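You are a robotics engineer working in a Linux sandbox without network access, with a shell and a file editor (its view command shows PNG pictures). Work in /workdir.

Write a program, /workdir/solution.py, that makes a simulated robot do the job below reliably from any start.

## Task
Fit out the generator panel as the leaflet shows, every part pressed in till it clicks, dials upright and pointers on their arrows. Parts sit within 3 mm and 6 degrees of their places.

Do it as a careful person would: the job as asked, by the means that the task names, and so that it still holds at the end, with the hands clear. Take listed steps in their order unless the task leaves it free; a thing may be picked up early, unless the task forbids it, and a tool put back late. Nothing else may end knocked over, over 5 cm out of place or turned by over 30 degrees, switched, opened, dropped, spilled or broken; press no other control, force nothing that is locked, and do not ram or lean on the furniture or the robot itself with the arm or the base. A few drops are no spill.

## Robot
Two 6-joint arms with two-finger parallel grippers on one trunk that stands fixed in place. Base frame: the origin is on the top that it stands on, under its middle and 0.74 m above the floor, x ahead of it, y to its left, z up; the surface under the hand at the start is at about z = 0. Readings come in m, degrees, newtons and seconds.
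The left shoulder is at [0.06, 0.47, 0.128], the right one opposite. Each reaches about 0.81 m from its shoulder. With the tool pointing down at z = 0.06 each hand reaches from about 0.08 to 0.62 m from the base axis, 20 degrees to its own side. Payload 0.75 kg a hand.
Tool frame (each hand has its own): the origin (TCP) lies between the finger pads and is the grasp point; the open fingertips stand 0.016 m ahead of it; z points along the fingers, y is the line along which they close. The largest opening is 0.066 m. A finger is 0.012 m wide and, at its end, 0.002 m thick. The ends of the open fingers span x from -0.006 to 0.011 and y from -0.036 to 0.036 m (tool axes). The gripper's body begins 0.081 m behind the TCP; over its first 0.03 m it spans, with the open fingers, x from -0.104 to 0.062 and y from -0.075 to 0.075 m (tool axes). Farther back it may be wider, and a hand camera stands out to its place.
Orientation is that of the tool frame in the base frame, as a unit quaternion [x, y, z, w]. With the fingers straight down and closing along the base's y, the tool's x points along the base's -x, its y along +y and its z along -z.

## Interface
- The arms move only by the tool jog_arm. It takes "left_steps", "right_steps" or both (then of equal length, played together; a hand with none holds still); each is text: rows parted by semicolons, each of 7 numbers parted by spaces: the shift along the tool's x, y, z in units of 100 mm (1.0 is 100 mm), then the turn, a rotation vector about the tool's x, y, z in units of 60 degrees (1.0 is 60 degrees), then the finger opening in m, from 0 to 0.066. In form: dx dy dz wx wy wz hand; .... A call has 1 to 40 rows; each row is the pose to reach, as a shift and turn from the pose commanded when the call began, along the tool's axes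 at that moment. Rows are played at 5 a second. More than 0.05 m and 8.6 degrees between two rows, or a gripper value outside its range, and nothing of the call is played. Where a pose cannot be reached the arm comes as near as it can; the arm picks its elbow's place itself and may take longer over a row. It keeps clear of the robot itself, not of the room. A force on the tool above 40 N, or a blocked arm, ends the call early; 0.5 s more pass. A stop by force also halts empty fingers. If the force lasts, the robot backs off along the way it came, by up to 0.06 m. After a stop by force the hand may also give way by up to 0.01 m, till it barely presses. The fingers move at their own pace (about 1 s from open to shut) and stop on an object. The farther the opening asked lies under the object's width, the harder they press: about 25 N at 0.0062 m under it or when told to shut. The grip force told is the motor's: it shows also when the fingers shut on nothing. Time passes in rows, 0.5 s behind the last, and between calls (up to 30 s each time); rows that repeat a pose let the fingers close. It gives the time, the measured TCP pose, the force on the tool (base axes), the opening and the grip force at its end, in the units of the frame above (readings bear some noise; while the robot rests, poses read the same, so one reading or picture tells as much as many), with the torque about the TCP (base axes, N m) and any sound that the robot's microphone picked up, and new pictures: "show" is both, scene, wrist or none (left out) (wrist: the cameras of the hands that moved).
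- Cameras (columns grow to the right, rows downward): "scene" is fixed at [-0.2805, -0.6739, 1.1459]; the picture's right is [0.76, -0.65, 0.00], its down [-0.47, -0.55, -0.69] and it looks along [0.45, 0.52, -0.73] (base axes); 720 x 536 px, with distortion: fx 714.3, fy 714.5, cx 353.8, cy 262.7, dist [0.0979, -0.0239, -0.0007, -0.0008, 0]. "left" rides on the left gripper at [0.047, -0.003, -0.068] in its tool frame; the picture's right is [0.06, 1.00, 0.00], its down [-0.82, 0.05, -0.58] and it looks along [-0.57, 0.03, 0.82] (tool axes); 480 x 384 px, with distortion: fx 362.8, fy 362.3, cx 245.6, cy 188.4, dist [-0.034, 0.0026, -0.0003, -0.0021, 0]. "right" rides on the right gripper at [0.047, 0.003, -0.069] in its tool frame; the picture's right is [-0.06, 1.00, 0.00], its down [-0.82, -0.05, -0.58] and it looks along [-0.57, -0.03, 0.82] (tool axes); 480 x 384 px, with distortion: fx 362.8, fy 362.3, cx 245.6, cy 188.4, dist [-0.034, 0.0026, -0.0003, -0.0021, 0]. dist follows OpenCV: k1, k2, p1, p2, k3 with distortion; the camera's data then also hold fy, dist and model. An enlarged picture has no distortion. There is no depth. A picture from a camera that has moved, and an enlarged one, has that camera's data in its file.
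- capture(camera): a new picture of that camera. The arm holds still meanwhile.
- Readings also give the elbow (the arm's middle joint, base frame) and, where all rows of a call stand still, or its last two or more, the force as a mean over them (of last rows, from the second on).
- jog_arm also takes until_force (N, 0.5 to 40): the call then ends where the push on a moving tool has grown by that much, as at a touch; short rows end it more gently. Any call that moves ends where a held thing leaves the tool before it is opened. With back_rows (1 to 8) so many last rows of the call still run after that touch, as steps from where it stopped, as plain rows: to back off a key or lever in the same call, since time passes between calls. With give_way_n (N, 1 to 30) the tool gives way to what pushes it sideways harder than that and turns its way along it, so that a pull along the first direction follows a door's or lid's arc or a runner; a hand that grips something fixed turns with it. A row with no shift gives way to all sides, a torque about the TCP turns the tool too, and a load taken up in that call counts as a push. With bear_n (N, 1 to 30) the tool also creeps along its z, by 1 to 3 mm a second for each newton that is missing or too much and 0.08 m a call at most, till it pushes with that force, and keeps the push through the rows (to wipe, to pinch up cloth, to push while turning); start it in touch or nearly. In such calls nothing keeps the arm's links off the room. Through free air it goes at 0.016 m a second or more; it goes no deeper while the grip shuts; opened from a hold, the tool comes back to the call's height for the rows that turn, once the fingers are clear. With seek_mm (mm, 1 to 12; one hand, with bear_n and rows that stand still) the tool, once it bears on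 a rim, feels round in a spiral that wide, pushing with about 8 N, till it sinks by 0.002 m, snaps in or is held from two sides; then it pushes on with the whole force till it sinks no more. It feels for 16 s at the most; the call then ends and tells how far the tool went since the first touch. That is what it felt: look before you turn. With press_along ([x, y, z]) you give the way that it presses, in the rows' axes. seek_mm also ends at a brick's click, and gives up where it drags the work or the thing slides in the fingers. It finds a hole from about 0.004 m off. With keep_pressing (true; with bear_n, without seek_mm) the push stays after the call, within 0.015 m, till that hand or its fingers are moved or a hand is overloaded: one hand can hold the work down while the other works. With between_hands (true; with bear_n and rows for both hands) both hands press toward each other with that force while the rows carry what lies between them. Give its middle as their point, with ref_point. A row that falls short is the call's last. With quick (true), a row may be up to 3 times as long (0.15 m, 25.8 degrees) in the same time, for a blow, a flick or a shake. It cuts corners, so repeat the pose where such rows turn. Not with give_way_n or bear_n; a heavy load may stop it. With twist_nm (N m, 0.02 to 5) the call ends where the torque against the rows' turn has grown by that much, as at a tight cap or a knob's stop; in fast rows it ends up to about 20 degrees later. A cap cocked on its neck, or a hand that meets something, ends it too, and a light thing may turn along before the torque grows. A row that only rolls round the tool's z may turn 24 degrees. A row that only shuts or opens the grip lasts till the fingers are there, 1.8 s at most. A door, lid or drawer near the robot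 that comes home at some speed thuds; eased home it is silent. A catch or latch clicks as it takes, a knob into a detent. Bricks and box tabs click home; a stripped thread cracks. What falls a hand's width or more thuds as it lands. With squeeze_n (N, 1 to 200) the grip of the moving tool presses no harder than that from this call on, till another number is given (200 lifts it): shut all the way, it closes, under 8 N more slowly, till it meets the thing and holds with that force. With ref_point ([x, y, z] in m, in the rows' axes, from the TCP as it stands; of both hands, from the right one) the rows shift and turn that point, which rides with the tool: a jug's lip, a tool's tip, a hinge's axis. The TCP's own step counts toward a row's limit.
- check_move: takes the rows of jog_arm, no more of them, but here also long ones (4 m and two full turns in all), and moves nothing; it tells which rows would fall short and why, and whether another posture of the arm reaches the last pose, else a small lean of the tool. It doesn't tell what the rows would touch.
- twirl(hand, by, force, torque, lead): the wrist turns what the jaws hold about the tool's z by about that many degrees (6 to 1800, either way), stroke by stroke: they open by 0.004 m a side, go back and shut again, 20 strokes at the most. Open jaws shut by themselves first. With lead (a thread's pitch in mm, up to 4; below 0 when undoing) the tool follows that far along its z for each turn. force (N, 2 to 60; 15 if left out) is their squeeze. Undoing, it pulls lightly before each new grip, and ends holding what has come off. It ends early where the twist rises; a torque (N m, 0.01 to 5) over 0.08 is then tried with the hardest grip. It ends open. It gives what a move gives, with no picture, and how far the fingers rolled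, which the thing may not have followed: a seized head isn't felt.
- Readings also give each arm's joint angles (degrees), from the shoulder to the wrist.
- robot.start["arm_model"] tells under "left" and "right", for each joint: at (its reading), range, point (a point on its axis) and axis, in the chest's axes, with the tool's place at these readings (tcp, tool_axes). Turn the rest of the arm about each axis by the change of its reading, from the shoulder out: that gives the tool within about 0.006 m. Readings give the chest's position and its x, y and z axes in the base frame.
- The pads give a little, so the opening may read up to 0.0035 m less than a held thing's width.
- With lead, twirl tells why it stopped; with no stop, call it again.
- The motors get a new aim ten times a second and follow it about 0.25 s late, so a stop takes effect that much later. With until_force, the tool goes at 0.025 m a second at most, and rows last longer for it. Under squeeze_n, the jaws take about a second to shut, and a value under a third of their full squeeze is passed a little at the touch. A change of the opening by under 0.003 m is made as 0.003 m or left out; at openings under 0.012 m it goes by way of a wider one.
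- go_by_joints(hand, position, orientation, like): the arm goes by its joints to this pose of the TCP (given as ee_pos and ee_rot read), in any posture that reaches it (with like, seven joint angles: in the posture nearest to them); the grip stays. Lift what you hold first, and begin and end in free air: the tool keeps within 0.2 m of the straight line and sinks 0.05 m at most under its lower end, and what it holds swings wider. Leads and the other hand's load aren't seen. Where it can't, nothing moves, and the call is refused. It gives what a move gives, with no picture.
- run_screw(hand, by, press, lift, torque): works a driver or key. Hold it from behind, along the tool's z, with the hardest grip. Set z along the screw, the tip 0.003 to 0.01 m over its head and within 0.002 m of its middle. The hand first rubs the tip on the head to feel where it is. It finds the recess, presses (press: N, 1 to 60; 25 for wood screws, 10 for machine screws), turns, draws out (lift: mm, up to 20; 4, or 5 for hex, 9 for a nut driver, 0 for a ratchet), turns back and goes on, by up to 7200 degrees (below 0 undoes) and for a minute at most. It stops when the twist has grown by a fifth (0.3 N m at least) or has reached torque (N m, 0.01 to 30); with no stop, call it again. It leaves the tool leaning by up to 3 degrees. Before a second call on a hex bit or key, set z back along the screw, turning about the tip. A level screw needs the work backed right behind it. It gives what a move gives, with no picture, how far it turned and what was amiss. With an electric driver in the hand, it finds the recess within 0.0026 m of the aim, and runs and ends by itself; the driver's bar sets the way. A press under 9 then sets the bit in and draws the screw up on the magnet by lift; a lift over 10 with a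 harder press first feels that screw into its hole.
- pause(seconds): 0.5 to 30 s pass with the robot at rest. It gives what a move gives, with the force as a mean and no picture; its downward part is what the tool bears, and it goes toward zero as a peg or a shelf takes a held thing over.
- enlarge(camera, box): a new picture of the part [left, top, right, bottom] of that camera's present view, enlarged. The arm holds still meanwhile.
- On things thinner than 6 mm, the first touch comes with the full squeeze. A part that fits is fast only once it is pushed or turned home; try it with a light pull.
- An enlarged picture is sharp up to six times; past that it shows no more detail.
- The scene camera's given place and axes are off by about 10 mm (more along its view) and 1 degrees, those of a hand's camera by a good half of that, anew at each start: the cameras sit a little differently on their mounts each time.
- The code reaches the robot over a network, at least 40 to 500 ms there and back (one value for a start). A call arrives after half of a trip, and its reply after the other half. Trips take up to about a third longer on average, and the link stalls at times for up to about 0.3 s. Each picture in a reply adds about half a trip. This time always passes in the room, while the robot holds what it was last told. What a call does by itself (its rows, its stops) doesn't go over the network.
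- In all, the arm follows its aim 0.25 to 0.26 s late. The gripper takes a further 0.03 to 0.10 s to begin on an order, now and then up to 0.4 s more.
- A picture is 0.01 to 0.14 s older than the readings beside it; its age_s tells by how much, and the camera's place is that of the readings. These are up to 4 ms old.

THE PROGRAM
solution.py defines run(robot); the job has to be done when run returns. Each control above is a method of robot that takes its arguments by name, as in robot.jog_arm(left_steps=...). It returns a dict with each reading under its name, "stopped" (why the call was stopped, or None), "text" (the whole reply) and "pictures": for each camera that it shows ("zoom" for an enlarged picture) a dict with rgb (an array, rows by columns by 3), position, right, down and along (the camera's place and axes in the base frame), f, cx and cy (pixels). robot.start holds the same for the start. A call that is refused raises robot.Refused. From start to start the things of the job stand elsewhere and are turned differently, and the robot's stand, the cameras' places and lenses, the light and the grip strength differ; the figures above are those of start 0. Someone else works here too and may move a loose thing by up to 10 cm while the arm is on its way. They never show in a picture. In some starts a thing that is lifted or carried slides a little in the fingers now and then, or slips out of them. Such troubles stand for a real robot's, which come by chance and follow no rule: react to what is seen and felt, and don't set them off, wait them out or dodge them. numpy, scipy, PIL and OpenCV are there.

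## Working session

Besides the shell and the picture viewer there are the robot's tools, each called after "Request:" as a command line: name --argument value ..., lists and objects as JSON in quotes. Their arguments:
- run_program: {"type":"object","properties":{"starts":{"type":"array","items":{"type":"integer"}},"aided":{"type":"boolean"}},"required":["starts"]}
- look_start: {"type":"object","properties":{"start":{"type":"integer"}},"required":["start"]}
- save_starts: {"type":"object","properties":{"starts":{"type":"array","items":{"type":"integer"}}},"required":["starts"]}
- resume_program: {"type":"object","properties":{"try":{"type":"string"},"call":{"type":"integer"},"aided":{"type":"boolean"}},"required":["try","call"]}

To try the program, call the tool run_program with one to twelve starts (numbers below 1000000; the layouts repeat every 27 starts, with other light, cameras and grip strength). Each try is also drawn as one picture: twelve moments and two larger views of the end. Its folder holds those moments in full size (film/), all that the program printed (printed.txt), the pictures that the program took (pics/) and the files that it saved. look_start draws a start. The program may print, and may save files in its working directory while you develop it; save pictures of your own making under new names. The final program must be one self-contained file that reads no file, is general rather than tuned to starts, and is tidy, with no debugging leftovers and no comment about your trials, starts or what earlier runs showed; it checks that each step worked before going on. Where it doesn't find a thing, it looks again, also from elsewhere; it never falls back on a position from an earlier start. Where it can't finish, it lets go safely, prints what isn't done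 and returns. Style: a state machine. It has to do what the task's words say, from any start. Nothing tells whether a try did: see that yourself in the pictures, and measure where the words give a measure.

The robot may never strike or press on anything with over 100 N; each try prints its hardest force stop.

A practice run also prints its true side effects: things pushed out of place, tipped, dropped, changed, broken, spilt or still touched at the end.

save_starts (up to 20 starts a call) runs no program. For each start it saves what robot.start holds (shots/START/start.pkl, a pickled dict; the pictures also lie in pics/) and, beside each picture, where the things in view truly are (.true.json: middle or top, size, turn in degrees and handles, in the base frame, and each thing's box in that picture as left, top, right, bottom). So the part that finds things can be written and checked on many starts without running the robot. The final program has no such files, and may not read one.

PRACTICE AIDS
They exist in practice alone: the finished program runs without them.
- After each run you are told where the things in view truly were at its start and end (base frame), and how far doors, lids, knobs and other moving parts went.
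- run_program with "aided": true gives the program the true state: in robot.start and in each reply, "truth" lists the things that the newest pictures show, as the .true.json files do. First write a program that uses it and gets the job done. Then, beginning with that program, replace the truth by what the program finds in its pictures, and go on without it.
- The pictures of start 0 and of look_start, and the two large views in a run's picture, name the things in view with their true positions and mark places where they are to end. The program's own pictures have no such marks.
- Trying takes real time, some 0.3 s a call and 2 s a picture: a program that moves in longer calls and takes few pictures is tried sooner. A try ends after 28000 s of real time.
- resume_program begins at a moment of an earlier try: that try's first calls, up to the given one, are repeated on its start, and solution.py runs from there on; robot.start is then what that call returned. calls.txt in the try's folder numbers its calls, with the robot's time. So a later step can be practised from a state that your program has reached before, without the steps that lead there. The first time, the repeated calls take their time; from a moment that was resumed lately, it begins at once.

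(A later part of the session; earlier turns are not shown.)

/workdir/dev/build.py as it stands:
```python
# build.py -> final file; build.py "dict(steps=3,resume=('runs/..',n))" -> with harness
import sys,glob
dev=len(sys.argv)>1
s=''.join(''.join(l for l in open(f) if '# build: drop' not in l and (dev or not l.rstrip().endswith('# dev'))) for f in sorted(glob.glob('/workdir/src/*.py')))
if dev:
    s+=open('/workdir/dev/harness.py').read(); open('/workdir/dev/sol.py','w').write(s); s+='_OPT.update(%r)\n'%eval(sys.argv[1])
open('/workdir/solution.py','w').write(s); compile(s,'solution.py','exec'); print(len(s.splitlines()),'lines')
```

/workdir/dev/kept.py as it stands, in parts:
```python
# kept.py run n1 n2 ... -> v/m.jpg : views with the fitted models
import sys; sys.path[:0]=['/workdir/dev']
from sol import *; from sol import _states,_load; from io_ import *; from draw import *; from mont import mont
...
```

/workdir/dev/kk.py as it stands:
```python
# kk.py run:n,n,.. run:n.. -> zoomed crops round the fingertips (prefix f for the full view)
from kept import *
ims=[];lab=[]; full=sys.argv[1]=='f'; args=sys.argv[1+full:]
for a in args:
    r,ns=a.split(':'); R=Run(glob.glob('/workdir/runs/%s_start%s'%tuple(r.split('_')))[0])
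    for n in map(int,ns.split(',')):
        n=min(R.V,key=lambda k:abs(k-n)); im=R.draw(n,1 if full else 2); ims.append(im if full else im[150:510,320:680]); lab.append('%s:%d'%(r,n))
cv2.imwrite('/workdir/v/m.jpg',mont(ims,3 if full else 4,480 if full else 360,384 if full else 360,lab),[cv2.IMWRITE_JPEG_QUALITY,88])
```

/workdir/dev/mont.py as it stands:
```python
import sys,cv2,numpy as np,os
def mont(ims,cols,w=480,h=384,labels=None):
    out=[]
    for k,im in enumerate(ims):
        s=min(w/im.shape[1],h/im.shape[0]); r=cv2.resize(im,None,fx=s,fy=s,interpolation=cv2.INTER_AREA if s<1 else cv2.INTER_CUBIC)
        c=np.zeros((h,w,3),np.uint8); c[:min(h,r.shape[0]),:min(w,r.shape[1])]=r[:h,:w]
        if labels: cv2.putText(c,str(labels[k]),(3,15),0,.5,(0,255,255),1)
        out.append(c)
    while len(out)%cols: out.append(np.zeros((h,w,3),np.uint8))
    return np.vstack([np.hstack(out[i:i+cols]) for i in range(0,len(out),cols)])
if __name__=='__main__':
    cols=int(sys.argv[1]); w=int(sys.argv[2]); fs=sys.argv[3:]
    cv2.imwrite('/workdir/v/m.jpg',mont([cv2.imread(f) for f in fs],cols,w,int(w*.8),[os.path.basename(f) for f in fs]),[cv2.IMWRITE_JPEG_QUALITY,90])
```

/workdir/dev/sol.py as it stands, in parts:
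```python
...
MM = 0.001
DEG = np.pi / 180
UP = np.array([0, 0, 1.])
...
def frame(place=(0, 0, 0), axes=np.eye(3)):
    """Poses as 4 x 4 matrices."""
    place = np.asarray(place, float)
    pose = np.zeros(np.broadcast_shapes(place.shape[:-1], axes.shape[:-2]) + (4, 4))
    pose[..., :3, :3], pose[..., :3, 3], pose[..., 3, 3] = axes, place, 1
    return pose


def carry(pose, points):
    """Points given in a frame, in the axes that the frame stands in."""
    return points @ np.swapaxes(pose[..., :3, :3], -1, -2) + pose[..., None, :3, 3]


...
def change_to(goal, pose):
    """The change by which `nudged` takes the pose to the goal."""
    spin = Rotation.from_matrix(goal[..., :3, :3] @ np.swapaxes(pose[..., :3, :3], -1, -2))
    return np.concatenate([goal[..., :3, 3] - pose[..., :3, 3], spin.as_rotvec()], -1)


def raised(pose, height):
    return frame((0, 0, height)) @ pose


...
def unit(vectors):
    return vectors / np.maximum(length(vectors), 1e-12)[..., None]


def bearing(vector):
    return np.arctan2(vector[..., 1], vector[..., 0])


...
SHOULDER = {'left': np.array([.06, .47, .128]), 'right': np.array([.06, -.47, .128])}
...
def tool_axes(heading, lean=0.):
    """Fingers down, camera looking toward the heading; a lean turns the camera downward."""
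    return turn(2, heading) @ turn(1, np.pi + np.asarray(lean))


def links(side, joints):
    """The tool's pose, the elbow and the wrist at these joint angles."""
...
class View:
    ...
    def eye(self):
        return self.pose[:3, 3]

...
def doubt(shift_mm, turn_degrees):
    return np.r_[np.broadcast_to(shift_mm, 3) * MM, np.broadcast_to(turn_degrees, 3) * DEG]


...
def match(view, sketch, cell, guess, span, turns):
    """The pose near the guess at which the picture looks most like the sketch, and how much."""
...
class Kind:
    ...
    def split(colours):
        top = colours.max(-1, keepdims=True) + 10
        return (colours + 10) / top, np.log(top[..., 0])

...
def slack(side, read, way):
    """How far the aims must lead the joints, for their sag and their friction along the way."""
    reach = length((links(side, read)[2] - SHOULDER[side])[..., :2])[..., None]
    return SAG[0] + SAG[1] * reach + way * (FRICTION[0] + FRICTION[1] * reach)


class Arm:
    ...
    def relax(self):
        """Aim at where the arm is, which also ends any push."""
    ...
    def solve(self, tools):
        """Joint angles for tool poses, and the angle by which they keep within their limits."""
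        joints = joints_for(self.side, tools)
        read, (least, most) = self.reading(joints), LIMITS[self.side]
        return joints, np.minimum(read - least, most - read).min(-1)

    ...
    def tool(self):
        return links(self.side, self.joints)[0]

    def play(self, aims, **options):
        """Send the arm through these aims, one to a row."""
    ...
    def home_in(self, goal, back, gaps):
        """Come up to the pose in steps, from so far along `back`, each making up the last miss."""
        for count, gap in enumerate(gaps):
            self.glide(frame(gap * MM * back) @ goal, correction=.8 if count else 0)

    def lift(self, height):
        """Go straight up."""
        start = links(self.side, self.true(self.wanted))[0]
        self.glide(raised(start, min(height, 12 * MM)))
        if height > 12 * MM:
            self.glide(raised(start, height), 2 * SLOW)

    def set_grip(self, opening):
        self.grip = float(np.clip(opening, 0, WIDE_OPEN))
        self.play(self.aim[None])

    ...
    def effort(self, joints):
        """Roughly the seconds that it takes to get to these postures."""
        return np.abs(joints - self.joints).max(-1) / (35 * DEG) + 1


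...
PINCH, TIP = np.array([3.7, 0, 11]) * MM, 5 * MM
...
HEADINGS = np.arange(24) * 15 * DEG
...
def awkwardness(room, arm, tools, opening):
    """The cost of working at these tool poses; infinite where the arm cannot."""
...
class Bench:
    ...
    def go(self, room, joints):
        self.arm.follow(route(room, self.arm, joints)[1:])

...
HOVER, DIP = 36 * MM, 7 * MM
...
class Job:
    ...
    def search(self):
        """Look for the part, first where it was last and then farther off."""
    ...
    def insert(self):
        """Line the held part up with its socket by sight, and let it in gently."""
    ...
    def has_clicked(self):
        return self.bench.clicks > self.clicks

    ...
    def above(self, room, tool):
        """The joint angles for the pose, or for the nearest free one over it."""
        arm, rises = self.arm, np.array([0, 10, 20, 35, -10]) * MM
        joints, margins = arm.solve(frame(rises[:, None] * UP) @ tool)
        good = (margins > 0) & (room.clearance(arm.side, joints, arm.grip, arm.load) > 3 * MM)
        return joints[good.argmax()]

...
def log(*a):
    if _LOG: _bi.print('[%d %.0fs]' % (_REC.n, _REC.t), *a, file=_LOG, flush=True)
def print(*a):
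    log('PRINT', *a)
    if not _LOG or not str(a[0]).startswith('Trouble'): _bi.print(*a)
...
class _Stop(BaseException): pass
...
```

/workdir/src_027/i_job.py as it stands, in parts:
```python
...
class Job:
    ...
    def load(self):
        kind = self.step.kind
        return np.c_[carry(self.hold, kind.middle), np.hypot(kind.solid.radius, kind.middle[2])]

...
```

```bash
cd /workdir/dev && cat > /tmp/t.py <<'EOF'
import sys; sys.path.insert(0,'/workdir/dev')
from kept import *
def jac(side,q):
    T=links(side,q)[0]; Ts=links(side,q+1e-5*np.eye(6))[0]
    return change_to(Ts,np.broadcast_to(T,Ts.shape)).T/1e-5
rows=pickle.load(open('/workdir/runs/029_start0/stiff.pkl','rb'))
E=[];T=[];T2=[]
for side,x,y,d,read,aim,F,M in rows:
    e=aim-read-slack(side,read,np.zeros(6)); J=jac(side,read); t=-J.T@np.r_[F,M]; E.append(e);T.append(t);T2.append(-J[:3].T@F)
    print(side[0],d,'q',(read/DEG).round(),'e',e/DEG,'tau',t,'F only',T2[-1])
E,T,T2=map(np.array,(E,T,T2))
for j in range(6):
    print(j,[ '%.0f r%.2f'%(1/np.polyfit(t[:20,j],E[:20,j],1)[0],np.corrcoef(t[:20,j],E[:20,j])[0,1]) for t in (T,T2)])
EOF
python3 /tmp/t.py
```

```text
l (0, 0, -6) q [-55.  22.  91.  -1.  65. 139.] e [ 0.03  1.38  0.83 -0.01 -0.94 -0.14] tau [0.48 7.61 5.59 0.21 0.31 0.03] F only [0.5  8.15 6.13 0.26 0.84 0.  ]
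l (0, 0, -12) q [-55.  22.  92.  -1.  64. 139.] e [ 0.01  2.22  0.7   0.06 -1.09 -0.2 ] tau [-0.5   9.76  5.83 -0.12 -0.52  0.02] F only [-0.49 10.43  6.5  -0.12  0.15  0.  ]
l (0, 0, -18) q [-55.  21.  92.  -1.  64. 139.] e [ 0.06  2.93  0.77 -0.06 -1.47 -0.11] tau [-0.1  13.63  7.24  0.03 -1.29  0.  ] F only [-0.11 14.49  8.1   0.04 -0.44  0.  ]
l (4, 0, -18) q [-55.  21.  92.  -1.  63. 139.] e [ 0.49  3.18 -0.26  0.3  -0.81  0.15] tau [ 1.66  7.87 -1.79  0.61 -4.62 -0.03] F only [ 1.63  7.88 -1.78  0.64 -4.61  0.  ]
l (-4, 0, -18) q [-55.  21.  93.  -1.  62. 139.] e [-0.47  1.07  0.66  0.06 -0.31 -0.72] tau [-0.62  6.48  6.35 -0.09  1.4   0.01] F only [-0.63  6.97  6.84 -0.18  1.9   0.  ]
l (0, 4, -18) q [-55.  21.  93.  -1.  62. 139.] e [ 0.36  0.98  0.83  0.35 -0.29 -0.13] tau [ 0.98  6.26  6.64  0.42  1.73 -0.  ] F only [0.97 6.69 7.07 0.46 2.17 0.  ]
l (0, -4, -18) q [-55.  22.  92.  -1.  63. 139.] e [-0.33  3.17 -0.2   0.09 -0.65 -0.35] tau [-0.27  7.43 -1.81 -0.08 -4.4  -0.04] F only [-0.31  7.38 -1.86 -0.13 -4.45  0.  ]
l (0, 0, -22) q [-55.  21.  92.  -1.  63. 139.] e [ 0.2   1.84  0.99  0.06 -1.13  0.19] tau [ 0.17  9.23  6.13  0.07 -0.03 -0.02] F only [0.14 9.9  6.8  0.13 0.64 0.  ]
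l (0, 0, -6) q [-47.   3. 122. -27.  49. -92.] e [-0.28  1.76  0.59  0.19 -0.94 -0.23] tau [-1.09  8.43  5.05  0.49 -1.07 -0.07] F only [-1.4   9.06  5.67  0.64 -0.39  0.  ]
l (0, 0, -12) q [-47.   3. 122. -27.  49. -92.] e [-0.37  2.47  0.96  0.25 -1.59  0.  ] tau [-1.87 11.89  7.13  0.7  -1.34 -0.03] F only [-2.21 12.68  7.92  0.81 -0.48  0.  ]
l (0, 0, -6) q [-68.   2. 123. -20.  38.  49.] e [-0.12  1.5   0.94 -0.26 -0.94  0.43] tau [-0.48  7.52  4.74  0.27 -0.22 -0.04] F only [-0.67  8.23  5.45  0.41  0.5   0.  ]
l (0, 0, -12) q [-68.   2. 123. -20.  37.  50.] e [-0.29  2.24  1.14 -0.04 -1.26  0.4 ] tau [-0.95 11.17  6.6   0.36 -0.37  0.01] F only [-1.12 12.1   7.53  0.53  0.53  0.  ]
l (0, 0, -6) q [-43.  20.  95. -10.  68. -55.] e [ 0.09  1.8   0.42 -0.02 -0.57  0.33] tau [-0.38  7.92  5.81  0.36 -0.07 -0.  ] F only [-0.49  8.53  6.42  0.5   0.54  0.  ]
l (0, 0, -12) q [-43.  20.  95. -10.  68. -55.] e [ 0.07  2.55  0.47  0.   -0.96  0.5 ] tau [-0.29 10.21  6.04  0.47 -1.04  0.04] F only [-0.38 10.93  6.76  0.62 -0.33  0.  ]
l (0, 0, -18) q [-43.  20.  95. -11.  68. -55.] e [-0.03  3.17  0.71  0.19 -1.59  0.31] tau [-0.46 13.8   6.19  0.5  -2.74  0.01] F only [-0.61 14.71  7.1   0.64 -1.82  0.  ]
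l (4, 0, -18) q [-43.  20.  95. -11.  68. -54.] e [ 0.17  3.17  0.09  0.45 -1.2   0.1 ] tau [ 1.35  7.92 -2.18  0.54 -5.39  0.03] F only [ 1.34  8.13 -1.97  0.56 -5.19  0.  ]
l (-4, 0, -18) q [-43.  19.  96. -10.  66. -55.] e [-0.5   1.17  1.06 -0.19 -0.52 -0.21] tau [-1.54  7.52  7.35  0.01  1.42 -0.06] F only [-1.67  7.95  7.79  0.08  1.87  0.  ]
l (0, 4, -18) q [-43.  19.  96. -11.  66. -54.] e [ 0.25  1.5   0.69  0.51 -0.02 -0.1 ] tau [ 0.45  7.37  7.05  0.86  1.23 -0.03] F only [0.35 7.78 7.45 0.94 1.64 0.  ]
l (0, -4, -18) q [-43.  20.  95. -11.  67. -55.] e [-0.62  3.53 -0.42  0.09 -0.4  -0.29] tau [-1.12  8.46 -1.66 -0.49 -4.91  0.02] F only [-1.08  8.36 -1.76 -0.45 -5.02  0.  ]
l (0, 0, -22) q [-43.  20.  95. -11.  67. -55.] e [-0.12  2.75  1.14  0.31 -1.49  0.23] tau [-0.52 13.5   8.03  0.61 -1.08  0.03] F only [-0.62 14.22  8.76  0.77 -0.37  0.  ]
r (0, 0, -6) q [68. 57. 30. 16. 89. 96.] e [-0.24  0.08 -1.13  0.16  0.65  0.09] tau [ 1.87  4.13  6.11 -0.02  5.47  0.02] F only [ 1.99  4.49  6.48 -0.04  5.86  0.  ]
r (0, 0, -12) q [68. 57. 31. 16. 88. 96.] e [-0.23  0.54 -0.9   0.12  0.34 -0.12] tau [ 1.44  4.9   5.62 -0.19  4.14 -0.07] F only [ 1.49  5.32  6.04 -0.23  4.57  0.  ]
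r (0, 0, -18) q [68. 55. 33. 16. 86. 95.] e [-0.23  1.88 -2.24  0.12  1.14 -0.09] tau [ 1.63  7.06  6.65 -0.35  3.81 -0.02] F only [ 1.75  7.55  7.14 -0.37  4.31  0.  ]
r (4, 0, -18) q [68. 57. 30. 17. 88. 95.] e [-0.57  3.4  -1.6  -0.62  0.42  0.09] tau [-2.18  4.86 -1.14 -0.98 -4.88 -0.04] F only [-2.28  4.67 -1.33 -0.92 -5.1   0.  ]
r (-4, 0, -18) q [68. 55. 34. 17. 85. 95.] e [ 0.28  1.27 -1.33 -0.32  1.01  0.55] tau [ 1.58  5.78  5.95 -0.4   3.75 -0.01] F only [ 1.69  6.13  6.31 -0.27  4.12  0.  ]
r (0, 4, -18) q [68. 58. 30. 17. 88. 95.] e [-0.04  4.33 -3.44 -0.6   1.66  0.67] tau [-0.83  5.1  -0.89 -0.52 -4.76 -0.  ] F only [-0.89  4.91 -1.08 -0.51 -4.96  0.  ]
r (0, -4, -18) q [68. 55. 35. 17. 85. 94.] e [-0.37  0.76 -0.3  -0.38  0.66 -0.15] tau [ 1.22  6.39  7.65 -0.6   5.52 -0.02] F only [ 1.26  6.57  7.83 -0.56  5.71  0.  ]
r (0, 0, -22) q [68. 56. 32. 17. 86. 95.] e [-0.04  3.51 -1.08 -0.55  0.25  0.05] tau [-1.02  6.34 -0.52 -0.82 -4.89 -0.02] F only [-1.09  6.14 -0.73 -0.65 -5.1   0.  ]
0 ['204 r0.85', '224 r0.83']
1 ['328 r0.51', '413 r0.44']
2 ['475 r0.90', '507 r0.91']
3 ['167 r0.57', '222 r0.49']
4 ['950 r0.29', '1570 r0.19']
 ** On entry to DLASCL parameter number  4 had an illegal value
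 ** On entry to DLASCL parameter number  4 had an illegal value
 ** On entry to DLASCL parameter number  4 had an illegal value
 ** On entry to DLASCL parameter number  4 had an illegal value
 ** On entry to DLASCL parameter number  5 had an illegal value
 ** On entry to DLASCL parameter number  4 had an illegal value
numpy/lib/_polynomial_impl.py:674: RuntimeWarning: invalid value encountered in divide
  lhs /= scale
Traceback (most recent call last):
  File "/tmp/t.py", line 13, in <module>
    print(j,[ '%.0f r%.2f'%(1/np.polyfit(t[:20,j],E[:20,j],1)[0],np.corrcoef(t[:20,j],E[:20,j])[0,1]) for t in (T,T2)])
                              ~~~~~~~~~~^^^^^^^^^^^^^^^^^^^^^
numpy.linalg.LinAlgError: SVD did not converge in Linear Least Squares
```

```bash
cd /workdir && cat > dev/x_push.py <<'EOF'
def experiment(job):
    bench,arm,step=job.bench,job.arm,job.step
    room, top = bench.room(), carry(job.seen @ step.seat, 2 * step.kind.middle)[0]
    headings = bearing(-arm.tool[:3, 0]) + HEADINGS[:, None]
    axes = tool_axes(headings, np.arange(-30, 31, 5) * DEG).reshape(-1, 3, 3)
    tools = frame(top - axes @ (PINCH + TIP * UP), axes)
    costs = (awkwardness(room, arm, raised(tools, 8 * MM), 0) + 30 * (1 + axes[:, 2, 2]) + arm.effort(arm.solve(tools)[0]))
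    goal = tools[costs.argmin()]
    bench.go(room, job.above(room, raised(goal, HOVER))); arm.set_grip(0)
    out=unit((goal[:3,3]-SHOULDER[arm.side])*(1,1,0)); side=np.cross(UP,out)
    for alpha,forces in PLAN:
        arm.home_in(goal, UP, (20, 12, 6, 2))
        d=-UP*np.cos(alpha*DEG)-out*np.sin(alpha*DEG)
        for f in forces:
            along=d@links(arm.side, arm.aim + arm.joints - arm.read)[0][:3,:3]
            arm.play(np.tile(arm.aim,(10,1)),bear_n=f,press_along=along.tolist())
            r=arm.reply; c=change_to(arm.tool,goal)/doubt(1,1); F=np.array(r[arm.side+'_ft_force'])
            log('alpha',alpha,'f',f,'drift out %.1f side %.1f z %.1f pitch %.1f'%(c[:3]@out,c[:3]@side,c[2],c[3:]@side),'F out %.1f side %.1f z %.1f'%(F@out,F@side,F[2]),job.has_clicked())
            if job.has_clicked(): break
        arm.relax(); arm.lift(20*MM)
        if job.has_clicked(): break
    log(r['text'])
PLAN=[(0,[12]),(15,[12]),(25,[12]),(35,[12]),(25,[10,14,18,21,24,27,30])]
globals()['PLAN']=PLAN
experiment(job); raise _Stop()
EOF
python3 dev/build.py "dict(resume=('runs/028_start2',310),setup=open('/workdir/dev/x_push.py').read())"
```

```text
2218 lines
```

Request:
resume_program --try "028_start2" --call 310

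```text
start 2: the program ran to its end; ended at 533 s after 18 calls; force stops 0; side effects: none; picture: runs/030_start2/film.png
truly, at the start (base frame, m): generator panel middle [0.249, 0.115, 0.033], turned -11.0 degrees; square speed meter middle [0.516, 0.499, 0.02], turned -96.0 degrees; round oil gauge middle [0.499, -0.071, 0.02], turned -116.0 degrees; alarm buzzer middle [0.203, 0.282, 0.017], turned 107.0 degrees; red mushroom button middle [0.093, -0.1, 0.024], turned -126.0 degrees; panel bulb middle [0.393, 0.505, 0.007], turned -96.0 degrees; panel bulb middle [0.323, -0.066, 0.007], turned 65.0 degrees; panel bulb middle [0.238, 0.386, 0.007], turned -126.0 degrees; panel bulb middle [0.157, -0.097, 0.007], turned 147.0 degrees; white lamp lens middle [0.47, 0.028, 0.014], turned 30.0 degrees; green lamp lens middle [0.288, 0.385, 0.014], turned -161.0 degrees; orange lamp lens middle [0.369, -0.067, 0.014], turned 18.0 degrees; red lamp lens middle [0.135, 0.318, 0.014], turned -166.0 degrees; blue push button middle [0.431, -0.095, 0.013], turned -83.0 degrees; green push button middle [0.372, 0.427, 0.013], turned -68.0 degrees; red push button middle [0.581, -0.054, 0.013], turned 142.0 degrees
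truly, at the end (base frame, m): generator panel middle [0.249, 0.115, 0.033], turned -11.0 degrees; square speed meter middle [0.144, 0.196, 0.044], turned -11.0 degrees; round oil gauge middle [0.218, 0.182, 0.044], turned -11.0 degrees; alarm buzzer middle [0.289, 0.169, 0.049], turned 172.0 degrees; red mushroom button middle [0.37, 0.154, 0.056], turned 44.0 degrees; panel bulb middle [0.393, 0.505, 0.007], turned -96.0 degrees; panel bulb middle [0.323, -0.066, 0.007], turned 65.0 degrees; panel bulb middle [0.122, 0.133, 0.064], turned -20.0 degrees; panel bulb middle [0.157, -0.097, 0.007], turned 147.0 degrees; white lamp lens middle [0.47, 0.028, 0.014], turned 30.0 degrees; green lamp lens middle [0.288, 0.385, 0.014], turned -161.0 degrees; orange lamp lens middle [0.369, -0.067, 0.014], turned 18.0 degrees; red lamp lens middle [0.135, 0.318, 0.014], turned -166.0 degrees; blue push button middle [0.431, -0.095, 0.013], turned -83.0 degrees; green push button middle [0.372, 0.427, 0.013], turned -68.0 degrees; red push button middle [0.581, -0.054, 0.013], turned 142.0 degrees
```

```bash
cd /workdir && cut -c1-210 runs/030_start2/log.txt
```

```text
[317 520s] alpha 0 f 12 drift out 1.9 side 1.4 z -0.3 pitch -0.6 F out 0.4 side 3.9 z 17.2 False
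[325 530s]    < jog_arm heard: snap
[325 530s] alpha 15 f 12 drift out 1.2 side 0.6 z -0.5 pitch -0.9 F out 4.0 side 2.8 z 17.3 True
[328 533s] time_s: 529.8
left_ee_pos: [0.1249, 0.1293, 0.0968]
left_ee_rot: [-0.191, 0.97, -0.049, -0.143]
left_ft_force: [3.6, -3.3, 17.3]
left_mean force: [3.86, -2.8, 16.68]
left_moment: [0.22, -0.08, -0.09]
left_opening: 0.0
left_gripper_force: 24.8
left_joint angles: [69.5, 1.3, 0.0, 116.4, 19.8, 60.8, 82.2]
left_elbow: [0.083, 0.4081, 0.427]
right_ee_pos: [0.2509, -0.4713, 0.24]
right_ee_rot: [0.049, 0.999, -0.005, -0.005]
right_ft_force: [-0.3, 0.3, -0.1]
right_mean force: [0.08, 0.14, -0.18]
right_moment: [-0.02, -0.02, -0.02]
right_opening: 0.066
right_gripper_force: 0.1
right_joint angles: [0.1, -31.4, 0.0, 116.7, -0.5, 95.4, 5.6]
right_elbow: [-0.0459, -0.4699, 0.4148]
left joints allow a turn about the tool's z of: [250.0, -90.0]
chest position: [0.0001, 0.0, 0.1279]
chest axes: [[1.0, 0.0, 0.0001], [0.0, 1.0, 0.0001], [-0.0001, -0.0001, 1.0]]
heard: snap
[328 533s] real 459 s, cpu 1 s, 233 MB
```

```bash
cd /workdir && cat > dev/t_dip.py <<'EOF'
import sys,re,numpy as np
rows=[]
for run in sys.argv[1:]:
    for l in open(run+'/log.txt'):
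        m=re.match(r'\[(\d+) (\d+)s\] (.*)',l)
        if not m: continue
        n,ts,t=m.groups(); w=t.split(); v=re.search(r'\[(.*?)\]',t)
        try: v=np.array([float(x) for x in v.group(1).split()])
        except Exception: v=None
        if t.startswith('== insert'): kind=w[-3]
        if t.startswith('leg'): side=re.search('left|right',t).group(0)
        if t.startswith('at mouth'): miss=v
        if t.startswith('dipped'): rows.append((kind,run[-7:],n,side,float(w[1]),np.hypot(*miss[:2]),miss[:3],v[:3]))
rows.sort(key=lambda r:(r[0],r[5]))
for k in dict.fromkeys(r[0] for r in rows):
    print(k,' '.join('%.1f%s'%(r[5],'' if r[4]>=5 else '/B%.0f%s'%(r[4],r[3][0])) for r in rows if r[0]==k))
A=np.array([(r[4],r[5],r[6][2],r[3]=='left') for r in rows])
for a,b in((0,.4),(.4,.7),(.7,1),(1,1.5),(1.5,9)):
    s=(A[:,1]>=a)&(A[:,1]<b); print(a,b,s.sum(),'blocked %.2f'%(A[s,0]<4.5).mean())
print('z miss',np.percentile(A[:,2],[5,50,95]))
EOF
python3 dev/t_dip.py runs/028_start*
```

```text
bulb 0.1 0.2 0.2/B4l 0.2 0.2 0.3/B2l 0.3 0.3 0.3 0.4 0.4 0.4 0.5 0.5 0.5 0.6 0.6 0.7 0.7 0.7 0.7 0.8 0.9 1.4/B1l 1.5
button 0.1 0.1 0.1 0.4/B3l 0.4 0.5 0.5/B1l 0.5/B3l 0.5 0.5 0.6/B3r 0.7 0.8 0.8 0.8/B2l 0.8/B2r 0.9 0.9 0.9 0.9 1.0 1.1 1.2 1.2 1.2 1.3 1.4 1.6 1.6 1.9 2.1/B2r
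buzzer 0.2 0.4 0.7/B2l 0.8/B2l 0.8 1.0/B0l
gauge 0.5 0.5 0.6/B3l 0.9/B1r 1.1/B2l 1.2/B1l 1.4
knob 0.3/B3l 0.5 0.6 0.8 0.8 0.9 1.0/B3r 1.1/B2l 1.2 1.6/B1l 1.9
lens 0.1 0.1 0.2 0.2 0.3 0.3 0.3/B3l 0.3 0.4 0.4 0.4/B-6r 0.5/B5l 0.5 0.6/B0r 0.6 0.7 0.7 0.7/B2r 0.8 0.8 0.9 1.1/B-9r 1.2 1.2 1.2/B3l 1.3/B1l 1.6 2.0/B2r 2.1/B4l
meter 0.3 0.4 0.5 0.5/B3l 0.9 2.0
0 0.4 30 blocked 0.17
0.4 0.7 26 blocked 0.31
0.7 1 30 blocked 0.20
1 1.5 19 blocked 0.42
1.5 9 10 blocked 0.40
z miss [-0.97   0.1    2.084]
```

```bash
cd /workdir && for r in runs/028_start*; do grep -B4 -A3 '\] sought' $r/log.txt | grep -E 'dipped|jog_arm|entered|mouth' | cut -c1-250 | sed 's/   < jog_arm//; s/  */ /g'; done | head -120
```

```text
[128 299s] at mouth [-0.38 -0.28 1.19 0.28 0.09 -0.11]
[129 301s] dipped 2.9 [ 0.17 -0.07 -4.13 0.12 0.1 -0.11]
[131 308s] the left tool went since the first touch: [0.0001, -0.0002, -0.0245] | stopped in row 14 (left hand): it sank and bears again, or is held from two sides; the commanded pose is now the measured one
[223 473s] at mouth [-0.68 0.75 -0.89 0.04 -0.06 -0.12]
[224 475s] dipped 0.4 [-0.63 0.65 -6.55 0.4 -0.1 -0.24]
[226 488s] the left tool went since the first touch: [-0.0014, 0.0009, -0.0183] | stopped in row 14 (left hand): it sank and bears again, or is held from two sides; the commanded pose is now the measured one
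[228 489s] entered 19.2 [-0.13 -0.21 0.83]
[256 537s] at mouth [-0.03 0.83 0.48 0.16 -0.41 0.02]
[257 539s] dipped 2.4 [-1.79 -2.35 -4.5 -0.56 0.15 0.15]
[259 548s] the right tool went since the first touch: [-0.0017, 0.0, -0.0001] | stopped in row 14 (right hand): the force on the tool passed its limit at 40 N (the readings are from after the stop); the commanded pose is now the measured
[261 549s] entered 1.4 [ 0.04 -5.28 18.6 ]
[269 560s] at mouth [ 0.16 0.61 1.89 0.11 -0.11 0.09]
[270 562s] dipped 3.1 [ 0.41 -0.51 -3.83 -0.46 -0.13 -0.21]
[272 567s] the right tool went since the first touch: [0.0015, -0.0011, -0.0183] | heard: snap | stopped in row 14 (right hand): it sank and bears again, or is held from two sides; the commanded pose is now the measured one
[274 568s] entered 21.1 [ 0.84 -0.01 -1.09]
[346 680s] at mouth [-0.4 -1.31 1.53 -0.32 -0.15 -0.16]
[347 682s] dipped 1.3 [-1.39 0.58 -5.66 0.33 0.5 -0.26]
[349 701s] the left tool went since the first touch: [-0.0009, -0.0002, -0.0041]
[351 702s] entered 1.9 [-3.23 2.52 8.06]
[634 1157s] at mouth [ 0.21 0. -0.38 -0.02 -0.05 -0.21]
[635 1159s] dipped 4.1 [-0.09 0.21 -2.89 -0.13 -0.07 -0.07]
[637 1168s] the left tool went since the first touch: [-0.0001, 0.0005, -0.0019] | heard: snap | stopped in row 14 (left hand): it sank and bears again, or is held from two sides; the commanded pose is now the measured one
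[639 1170s] entered 11.3 [-0.35 -0.37 -1.29]
[667 1214s] at mouth [-0.29 0.08 -0.81 0.15 0.12 -0.14]
[668 1215s] dipped 2.8 [-0.56 0.32 -4.2 0.15 0.23 -0.13]
[670 1225s] the left tool went since the first touch: [0.0005, 0.0006, -0.0031] | stopped in row 14 (left hand): it sank and bears again, or is held from two sides; the commanded pose is now the measured one
[672 1226s] entered 1.3 [-0.61 -0.09 8.15]
[711 1291s] at mouth [-0.79 -0.96 1.59 -0.14 0.15 0.03]
[712 1293s] dipped 3.0 [ 0.19 0.34 -3.99 -0.02 0.27 0.26]
[714 1297s] the left tool went since the first touch: [-0.0001, 0.0003, -0.0012] | heard: snap | stopped in row 10 (left hand): it sank and bears again, or is held from two sides; the commanded pose is now the measured one
[716 1298s] entered 10.8 [ 0.73 0.08 -1.31]
[1080 1928s] at mouth [ 0.3 0.15 -0.02 -0.1 -0.24 -0.12]
[1081 1930s] dipped 3.1 [ 0.4 0.49 -3.85 0.41 0.07 -0.38]
[1083 1938s] the left tool went since the first touch: [0.0001, 0.0007, -0.0096] | stopped in row 14 (left hand): it sank and bears again, or is held from two sides; the commanded pose is now the measured one
[408 908s] at mouth [-0.03 0.91 -0.45 0.1 -0.05 0.19]
[409 910s] dipped 1.3 [-0.15 -0.95 -5.74 -0.43 0.36 -0.12]
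[411 921s] the right tool went since the first touch: [-0.0006, -0.0006, -0.0258] | stopped in row 14 (right hand): it sank and bears again, or is held from two sides; the commanded pose is now the measured one
[453 985s] at mouth [-0.77 -0.12 -0.13 0.22 -0.02 -0.19]
[454 986s] dipped 2.3 [-0.29 0.79 -4.62 0.56 0.03 0.11]
[456 994s] the left tool went since the first touch: [-0.0005, 0.0003, -0.0166] | stopped in row 14 (left hand): it sank and bears again, or is held from two sides; the commanded pose is now the measured one
[458 995s] entered 18.4 [1.35 0.12 1.62]
[948 1740s] at mouth [ 0.22 -0.43 0.64 -0.06 0.05 -0.27]
[949 1742s] dipped 4.9 [-0.46 0.49 -2.14 0.23 0.29 -0.35]
[951 1755s] the left tool went since the first touch: [-0.0003, 0.001, -0.0012] | heard: snap | stopped in row 14 (left hand): it sank and bears again, or is held from two sides; the commanded pose is now the measured one
[953 1756s] entered 9.8 [ 0.06 -0.1 -0.28]
[1090 1969s] at mouth [ 0.26 -0.33 1.47 -0.3 -0.25 0.36]
[1091 1970s] dipped 3.1 [-0.19 0.66 -3.89 0.02 -0.08 0.11]
[1093 1980s] the left tool went since the first touch: [-0.0001, 0.0011, -0.0184] | heard: snap | stopped in row 14 (left hand): it sank and bears again, or is held from two sides; the commanded pose is now the measured one
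[1095 1981s] entered 20.2 [-0.47 0.94 -0.18]
[175 317s] at mouth [ 0.44 -1.15 -0.82 -0.18 -0.26 -0.25]
[176 318s] dipped 1.3 [-2.15 1.16 -5.67 0.44 0.37 -0.18]
[178 336s] the left tool went since the first touch: [-0.0045, -0.0016, -0.0017]
[188 346s] at mouth [-0.98 0.59 -0.28 0.04 0.28 -0.06]
[189 347s] dipped 1.7 [-0.48 0.65 -5.3 0.26 0.66 -0.44]
[191 359s] the left tool went since the first touch: [-0.0066, 0.0022, -0.0082] | stopped in row 14 (left hand): it sank and bears again, or is held from two sides; the commanded pose is now the measured one
[232 412s] at mouth [ 0.33 -0.58 0.74 -0.11 0.07 -0.07]
[233 413s] dipped 1.5 [ 0.12 0.15 -5.54 0.06 0.19 0.29]
[235 423s] the left tool went since the first touch: [-0.0011, 0.0001, -0.0119] | stopped in row 14 (left hand): it sank and bears again, or is held from two sides; the commanded pose is now the measured one
[237 423s] entered 13.0 [-0.33 0.51 7.03]
[823 1249s] at mouth [-1.01 -0.88 -0. -0.2 -0.17 -0.1 ]
[824 1251s] dipped 0.9 [-2.25 0.19 -6.09 0.16 0.08 -0.35]
[826 1267s] the left tool went since the first touch: [-0.0031, -0.0007, -0.01] | heard: snap | stopped in row 14 (left hand): it sank and bears again, or is held from two sides; the commanded pose is now the measured one
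[828 1268s] entered 10.9 [ 0.99 -0.03 -1.45]
[855 1303s] at mouth [ 0.15 -2.1 1.2 -0.17 -0.1 0.19]
[856 1305s] dipped 3.8 [ 0.33 -0.15 -3.19 0.1 0.15 -0.25]
[858 1311s] the left tool went since the first touch: [-0.0002, -0.0002, -0.0015] | heard: snap | stopped in row 14 (left hand): it sank and bears again, or is held from two sides; the commanded pose is now the measured one
[860 1312s] entered 11.1 [-0.94 0. -1.61]
[1650 2601s] at mouth [-1.48 -0.52 -0.97 0.07 0.03 0.01]
[1651 2603s] dipped 1.2 [-2.09 0.81 -5.84 0.61 0.24 -0.02]
[1653 2614s] the left tool went since the first touch: [-0.0042, 0.0012, -0.0119] | stopped in row 14 (left hand): it sank and bears again, or is held from two sides; the commanded pose is now the measured one
[788 1199s] at mouth [-0.31 0.36 -0.41 0.08 -0.03 -0.22]
[789 1201s] dipped 3.4 [-0.56 -0.06 -3.62 0.35 -0.03 0.14]
[791 1209s] the left tool went since the first touch: [-0.0001, 0.0005, -0.0183] | heard: snap | stopped in row 14 (left hand): it sank and bears again, or is held from two sides; the commanded pose is now the measured one
[793 1210s] entered 21.7 [ 1.32 0.3 -1.69]
[842 1275s] at mouth [-0.11 -0.46 -0.97 0.16 -0.06 -0.09]
[843 1276s] dipped 1.1 [-0.92 0.92 -5.93 0.41 -0.07 0.26]
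[845 1287s] the left tool went since the first touch: [-0.0033, 0.0024, -0.0076] | stopped in row 14 (left hand): it sank and bears again, or is held from two sides; the commanded pose is now the measured one
[847 1288s] entered 9.8 [-1.99 0.12 10.19]
[1133 1754s] at mouth [ 0.44 -0.98 0.65 -0.36 -0.37 0.06]
[1134 1756s] dipped 2.3 [-0.66 1.16 -4.69 0.18 0.07 -0.23]
[1136 1766s] the left tool went since the first touch: [-0.0003, -0.0006, -0.0042] | stopped in row 14 (left hand): it sank and bears again, or is held from two sides; the commanded pose is now the measured one
[247 425s] at mouth [ 2.12 -0.23 2.14 -0.02 -0.13 -0.5 ]
[248 426s] dipped 1.7 [ 0.64 -1.14 -5.31 -0.41 0.14 -0.14]
[250 432s] the right tool went since the first touch: [0.0008, 0.0005, -0.0091] | stopped in row 14 (right hand): it sank and bears again, or is held from two sides; the commanded pose is now the measured one
[252 433s] entered 10.1 [ 1.44 -0.32 9.91]
[667 1027s] at mouth [ 0.32 0.45 -0.26 0.04 0.12 0.22]
[668 1028s] dipped 0.3 [ 2.23 -1.92 -6.59 -0.66 -0.4 -0.37]
[670 1040s] the right tool went since the first touch: [0.0005, -0.0041, -0.0094] | stopped in row 14 (right hand): it sank and bears again, or is held from two sides; the commanded pose is now the measured one
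[672 1041s] entered 8.9 [-0.67 -0.59 0.64]
[180 374s] at mouth [ 0.2 0.54 -0.65 -0.16 0.13 0.14]
[181 376s] dipped 3.1 [-0.1 0.72 -3.85 0.33 0.21 -0.05]
[183 381s] the left tool went since the first touch: [-0.0006, -0.0001, -0.0085] | stopped in row 14 (left hand): it sank and bears again, or is held from two sides; the commanded pose is now the measured one
[553 995s] at mouth [-0.1 0.23 -0.29 -0.3 -0.05 -0.03]
[554 997s] dipped 1.8 [ 0.02 1.19 -5.19 0.02 -0.08 -0.04]
[556 1004s] the left tool went since the first touch: [-0.0004, -0.001, -0.002] | stopped in row 14 (left hand): it sank and bears again, or is held from two sides; the commanded pose is now the measured one
[558 1005s] entered 10.5 [-0.4 0.46 -0.46]
[674 1203s] at mouth [0. 0.74 2.05 0.2 0.16 0.02]
[675 1205s] dipped 2.4 [ 0.01 -1.23 -4.59 -0.44 0. -0.1 ]
[677 1214s] the right tool went since the first touch: [-0.0006, 0.0006, -0.0041] | stopped in row 14 (right hand): the force on the tool passed its limit at 40 N (the readings are from after the stop); the commanded pose is now the meas
[679 1215s] entered 10.7 [-7.59 -1.1 -1.25]
[687 1226s] at mouth [ 0.65 -0.88 -9.36 -1.03 0.12 -0.1 ]
[688 1228s] dipped -9.1 [ 0.86 -1.32 -15.87 -1.34 0.27 -0.06]
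[690 1235s] the right tool went since the first touch: [-0.0006, 0.0019, -0.0084] | stopped in row 14 (right hand): it sank and bears again, or is held from two sides; the commanded pose is now the measured one
[692 1236s] entered 10.2 [-6.74 -0.93 -0.66]
[700 1247s] at mouth [-0.1 -0.37 -9.42 -0.84 0.22 0.07]
[701 1248s] dipped -5.7 [ 1.7 -1.33 -12.51 -0.85 0.3 -0.32]
[703 1254s] the right tool went since the first touch: [-0.0005, 0.0013, -0.0084] | stopped in row 14 (right hand): it sank and bears again, or is held from two sides; the commanded pose is now the measured one
[705 1255s] entered 9.6 [-5.76 -0.95 -0.11]
[713 1265s] at mouth [ 1.85 -0.84 3.06 -0.32 -0.13 0.06]
[714 1267s] dipped 1.5 [ 1.9 -0.95 -5.45 -0.4 0.18 -0.2 ]
[716 1273s] the right tool went since the first touch: [-0.0004, 0.0016, -0.0082] | stopped in row 14 (right hand): it sank and bears again, or is held from two sides; the commanded pose is now the measured one
[718 1274s] entered 9.6 [-5.75 -0.88 -0.12]
[973 1696s] at mouth [ 0.78 -0.26 1.78 -0.02 0.12 -0.15]
[974 1698s] dipped 2.0 [ 0.53 0.01 -5.01 0.11 0.27 0.3 ]
[976 1702s] the left tool went since the first touch: [0.0005, 0.0001, -0.0013] | heard: snap | stopped in row 14 (left hand): it sank and bears again, or is held from two sides; the commanded pose is now the measured one
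[978 1703s] entered 20.1 [-0.24 0.46 -0.07]
[1079 1868s] at mouth [ 1.16 0.44 0.14 0.2 -0.16 0.19]
[1080 1869s] dipped 5.0 [-0.34 -0.11 -2.03 0.22 0.21 0.06]
[1082 1883s] the left tool went since the first touch: [-0.0007, 0.0012, -0.001] | stopped in row 14 (left hand): the force on the tool passed its limit at 40 N (the readings are from after the stop); the commanded pose is now the measur
[1115 1938s] at mouth [-0.17 0.96 2.38 0.21 0.1 0.31]
```

```bash
cd /workdir && grep -h -B1 'does not show where' runs/028_start*/log.txt | cut -c1-150; sed -n '/^\[853 /,/^\[1011 /p' runs/028_start2/log.txt | grep -v 'study.*\[\]' | cut -c1-170 | head -60; cd dev; python3 kk.py f 028_0:184,187 028_2:133,135,385,392,396 028_3:610 028_22:374
```

```text
[187 405s] confirm share 0.03 paint 0.22 [ 2.72  2.91  0.05 -0.    0.    0.  ]
[187 405s] PRINT Trouble: the buzzer does not show where it was
--
[135 267s] confirm share 0.10 paint 0.07 [-3.67  1.71  0.05 -0.   -0.01  0.  ]
[135 267s] PRINT Trouble: the oil gauge does not show where it was
--
[396 638s] confirm share 0.43 paint 0.11 [-3.43 -0.72  0.05  0.    0.    0.  ]
[396 638s] PRINT Trouble: the bulb does not show where it was
--
[374 611s] confirm share 0.35 paint 0.33 [-4.72  2.33  0.07 -0.    0.   -4.22]
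[374 611s] PRINT Trouble: the bulb does not show where it was
--
[610 1092s] confirm share 0.08 paint 0.03 [-1.35 -1.31  0.2   0.    0.   -0.  ]
[610 1092s] PRINT Trouble: the green lens does not show where it was
[853 1297s] verify True paint 0.53 share 0.82 [ 0.28  0.04 -1.23 -1.04 -0.52 -0.  ]
[853 1297s] == choose red button cpu 80
[853 1297s] == search red button cpu 80
[857 1303s] study left [('black knob', 0.59, 1.0)]
[859 1308s] study left [('red button', 0.21, 1.0)]
[859 1308s] == choose red button cpu 82
[859 1308s] == examine red button cpu 82
[870 1331s] == choose red button cpu 83
[870 1331s] == search red button cpu 83
[876 1340s] study right [('grey knob', 0.51, 1.0)]
[884 1356s] study left [('yellow button', 0.37, 0.1)]
[901 1388s] study left [('yellow button', 0.36, 0.1)]
[903 1391s] study left [('black knob', 0.5, 1.0)]
[906 1396s] study left [('yellow button', 0.44, 0.1)]
[920 1421s] study right [('grey knob', 0.4, 1.0), ('red button', 0.24, 0.1)]
[920 1421s] == choose red button cpu 89
[920 1421s] == examine red button cpu 89
[920 1421s] == choose red button cpu 89
[920 1421s] == search red button cpu 89
[941 1458s] PRINT Trouble: the red button was not found
[941 1458s] == recover red button cpu 91
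[943 1461s] == choose red button cpu 91
[943 1461s] == search red button cpu 91
[945 1463s] study right [('red button', 0.21, 0.1)]
[945 1463s] == choose red button cpu 92
[945 1463s] == examine red button cpu 92
[948 1469s] study right [('red button', 0.3, 0.1)]
[950 1471s] study right [('red button', 0.26, 0.1)]
[950 1471s] == pick red button cpu 93
[950 1471s] leg red button [584. -49.  14.] 0.12 right lean -45 roll 0 w 33+16 gap 4.7 [ 0.23 -0.09  0.  ] [0.7  0.7  0.12]
[953 1480s] confirm share 0.73 paint 0.79 [-1.58 -1.54 -1.79  0.01  0.01 -0.32]
[957 1485s] at grasp [ 1.62 -0.57  0.03  0.03  0.14  0.04]
[958 1486s] at grasp [ 2.01 -0.06  3.77  0.23 -0.17 -0.08]
[960 1488s] grip share 0.30 [-1.01  0.63 -1.01  0.2  -0.   -0.62] opening 31.8
[963 1491s] == set_down red button cpu 94
[970 1501s] at landing [ 0.27 -0.52  0.55  0.26 -0.33 -0.24] tilt 83.4
[973 1505s] == examine red button cpu 94
[975 1507s] study right [('red button', 0.41, 0.1)]
[975 1507s] == pick red button cpu 95
[975 1507s] leg red button [229. -90.  14.] 0.12 right lean -38 roll 0 w 29+16 gap 12.9 [ 0.2  -0.09  0.  ] [0. 0. 1.]
[977 1512s] confirm share 0.87 paint 0.52 [-2.11 -0.37 -2.61 -0.02  0.02 -0.7 ]
[981 1517s] at grasp [ 0.5   0.21  0.17 -0.08  0.08  0.07]
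[983 1519s] grip share 0.78 [-0.26  0.28  0.26 -0.04 -0.42 -0.15] opening 25.3
[986 1522s] hold 55 share 1.00 [ 0.28 -0.   -0.21  0.01  0.19  0.01] opening 25.3
[986 1522s] == set_down red button cpu 96
[989 1530s] hold 55 share 0.85 [ 0.23 -0.02  0.07  0.09  0.63  0.09] opening 25.3
[992 1532s] hold 55 share 0.91 [ 0.01 -0.05  0.07  0.08  0.1   0.08] opening 25.3
[994 1535s] at landing [ 0.03 -0.54  0.6   0.1  -0.01  0.29] tilt 0.1
[997 1539s] == examine red button cpu 96
[999 1542s] study right [('red button', 0.44, 1.0)]
[999 1542s] == pick red button cpu 96
[999 1542s] leg red button [200. -90.  16.] 1.0 right lean -5 roll 0 w 29+16 gap 24.0 None [0. 0. 1.]
[1002 1549s] confirm share 0.87 paint 0.71 [-0.03  0.47 -1.44  0.    0.01 -0.  ]
[1006 1554s] at grasp [-0.37  0.3  -0.31 -0.37 -0.03 -0.3 ]
[1008 1556s] grip share 0.85 [-0.35  0.08  0.42  0.19 -0.4  -0.05] opening 25.3
[1011 1559s] hold 59 share 0.98 [-0.04  0.01 -0.01 -0.01 -0.08  0.  ] opening 25.3
```

View /workdir/v/m.jpg

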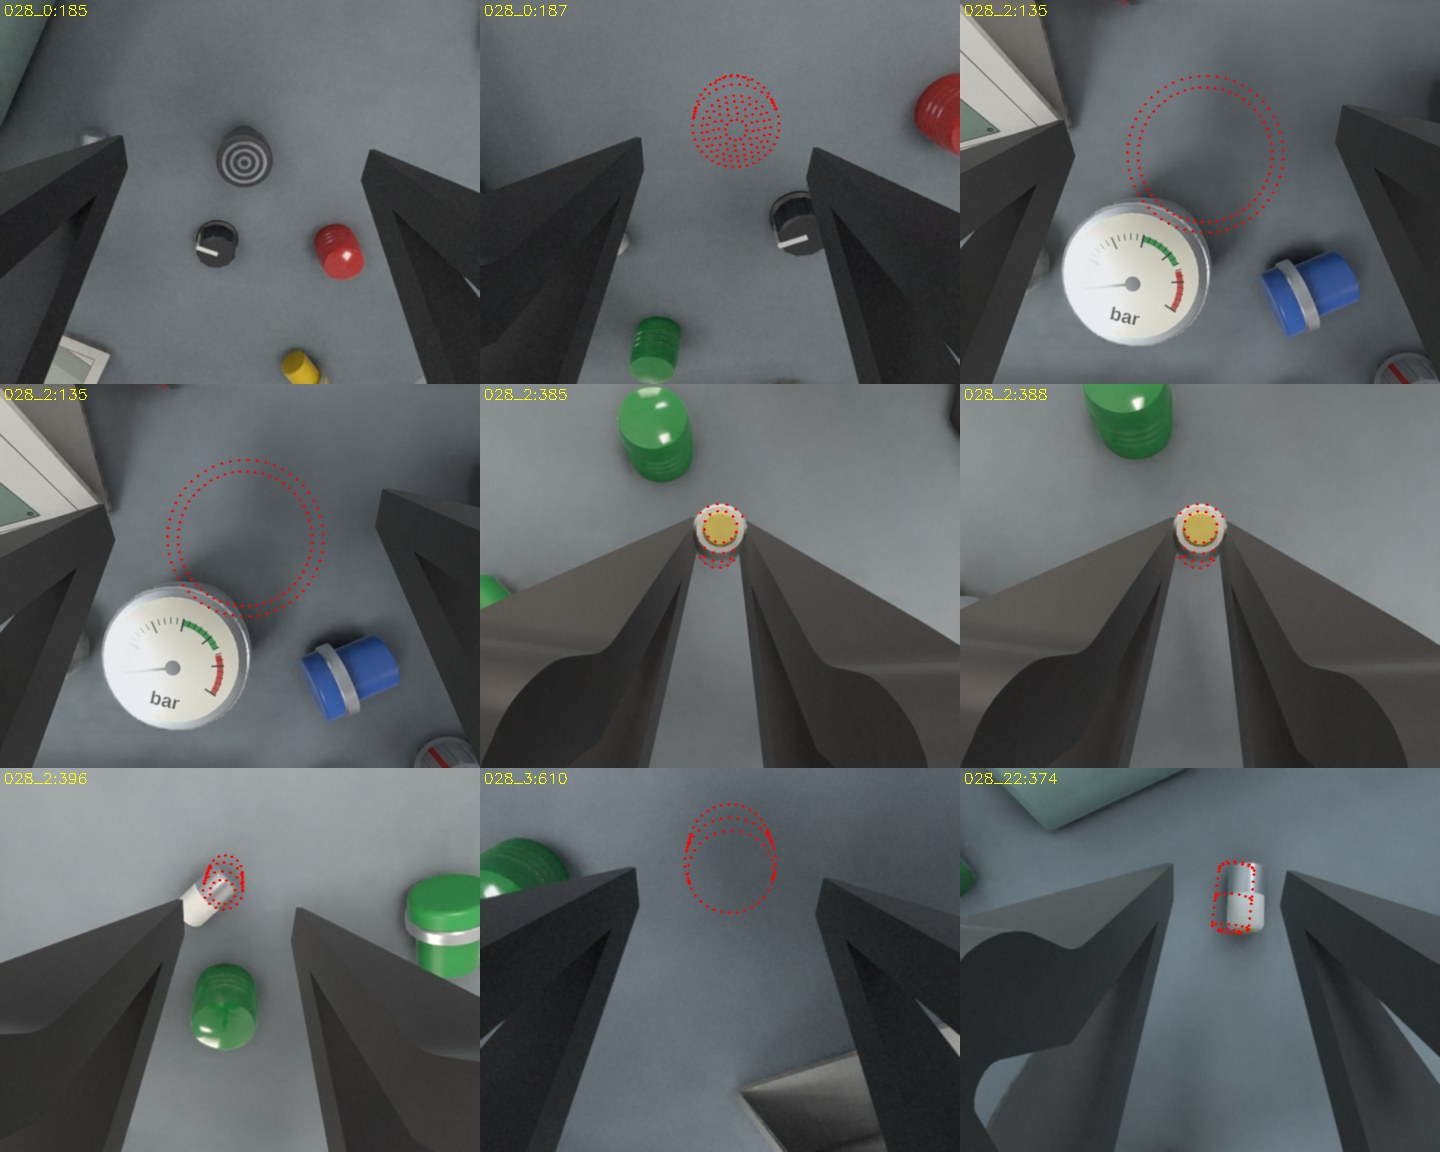

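```bash
cd /workdir/dev; cat show.py; python3 kk.py f 028_2:876,920,945,948,950,953,960,963,970
```

```text
# show.py run [state index] -> v/map.jpg : height map, parts, free spots
import sys; sys.path[:0]=['/workdir/dev']
import sol; from sol import *; from sol import _states,_load
from builtins import print
from mont import mont
def job_at(run,n=None):
    L=list(_states(run)); e=L[-1] if n is None else [e for e in L if e[0]==n][0]
    return _load(e[2])
def draw_map(job):
    b=job.bench; h=b.clutter.heights(); im=cv2.applyColorMap(np.uint8(np.clip(h/.12,0,1)*255),cv2.COLORMAP_VIRIDIS); im[~b.clutter.seen]//=2
    k=2; im=cv2.resize(im,None,fx=k,fy=k,interpolation=0)
    def px(p): return (np.stack(cells(p)[::-1],-1)*k).astype(np.int32)
    cv2.polylines(im,[px(carry(b.panel.pose,b.panel.corners))],1,(255,255,255))
    for s in b.free_spots(b.room(),BULB): cv2.circle(im,tuple(px(s)),1,(0,255,0),-1)
    for p in b.parts(): cv2.fillConvexPoly(im,cv2.convexHull(px(p.outline)),(0,0,255) if p.score>SURE else (0,160,255))
    im=im[::-1,::-1].copy()
    for p in b.parts():
        x,y=px(p.middle); cv2.putText(im,''.join(w[:2] for w in p.kind.name.split())+'%d'%(p.score*100),(im.shape[1]-x-15,im.shape[0]-y-10),0,.4,(255,255,255),1)
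    return im[60:,80:-40]
if __name__=='__main__':
    ims=[draw_map(job_at(r)) for r in sys.argv[1:]]
    cv2.imwrite('/workdir/v/map.jpg',ims[0] if len(ims)==1 else mont(ims,2 if len(ims)<5 else 3,720 if len(ims)<5 else 600,493 if len(ims)<5 else 411,[r[-8:] for r in sys.argv[1:]]))
```

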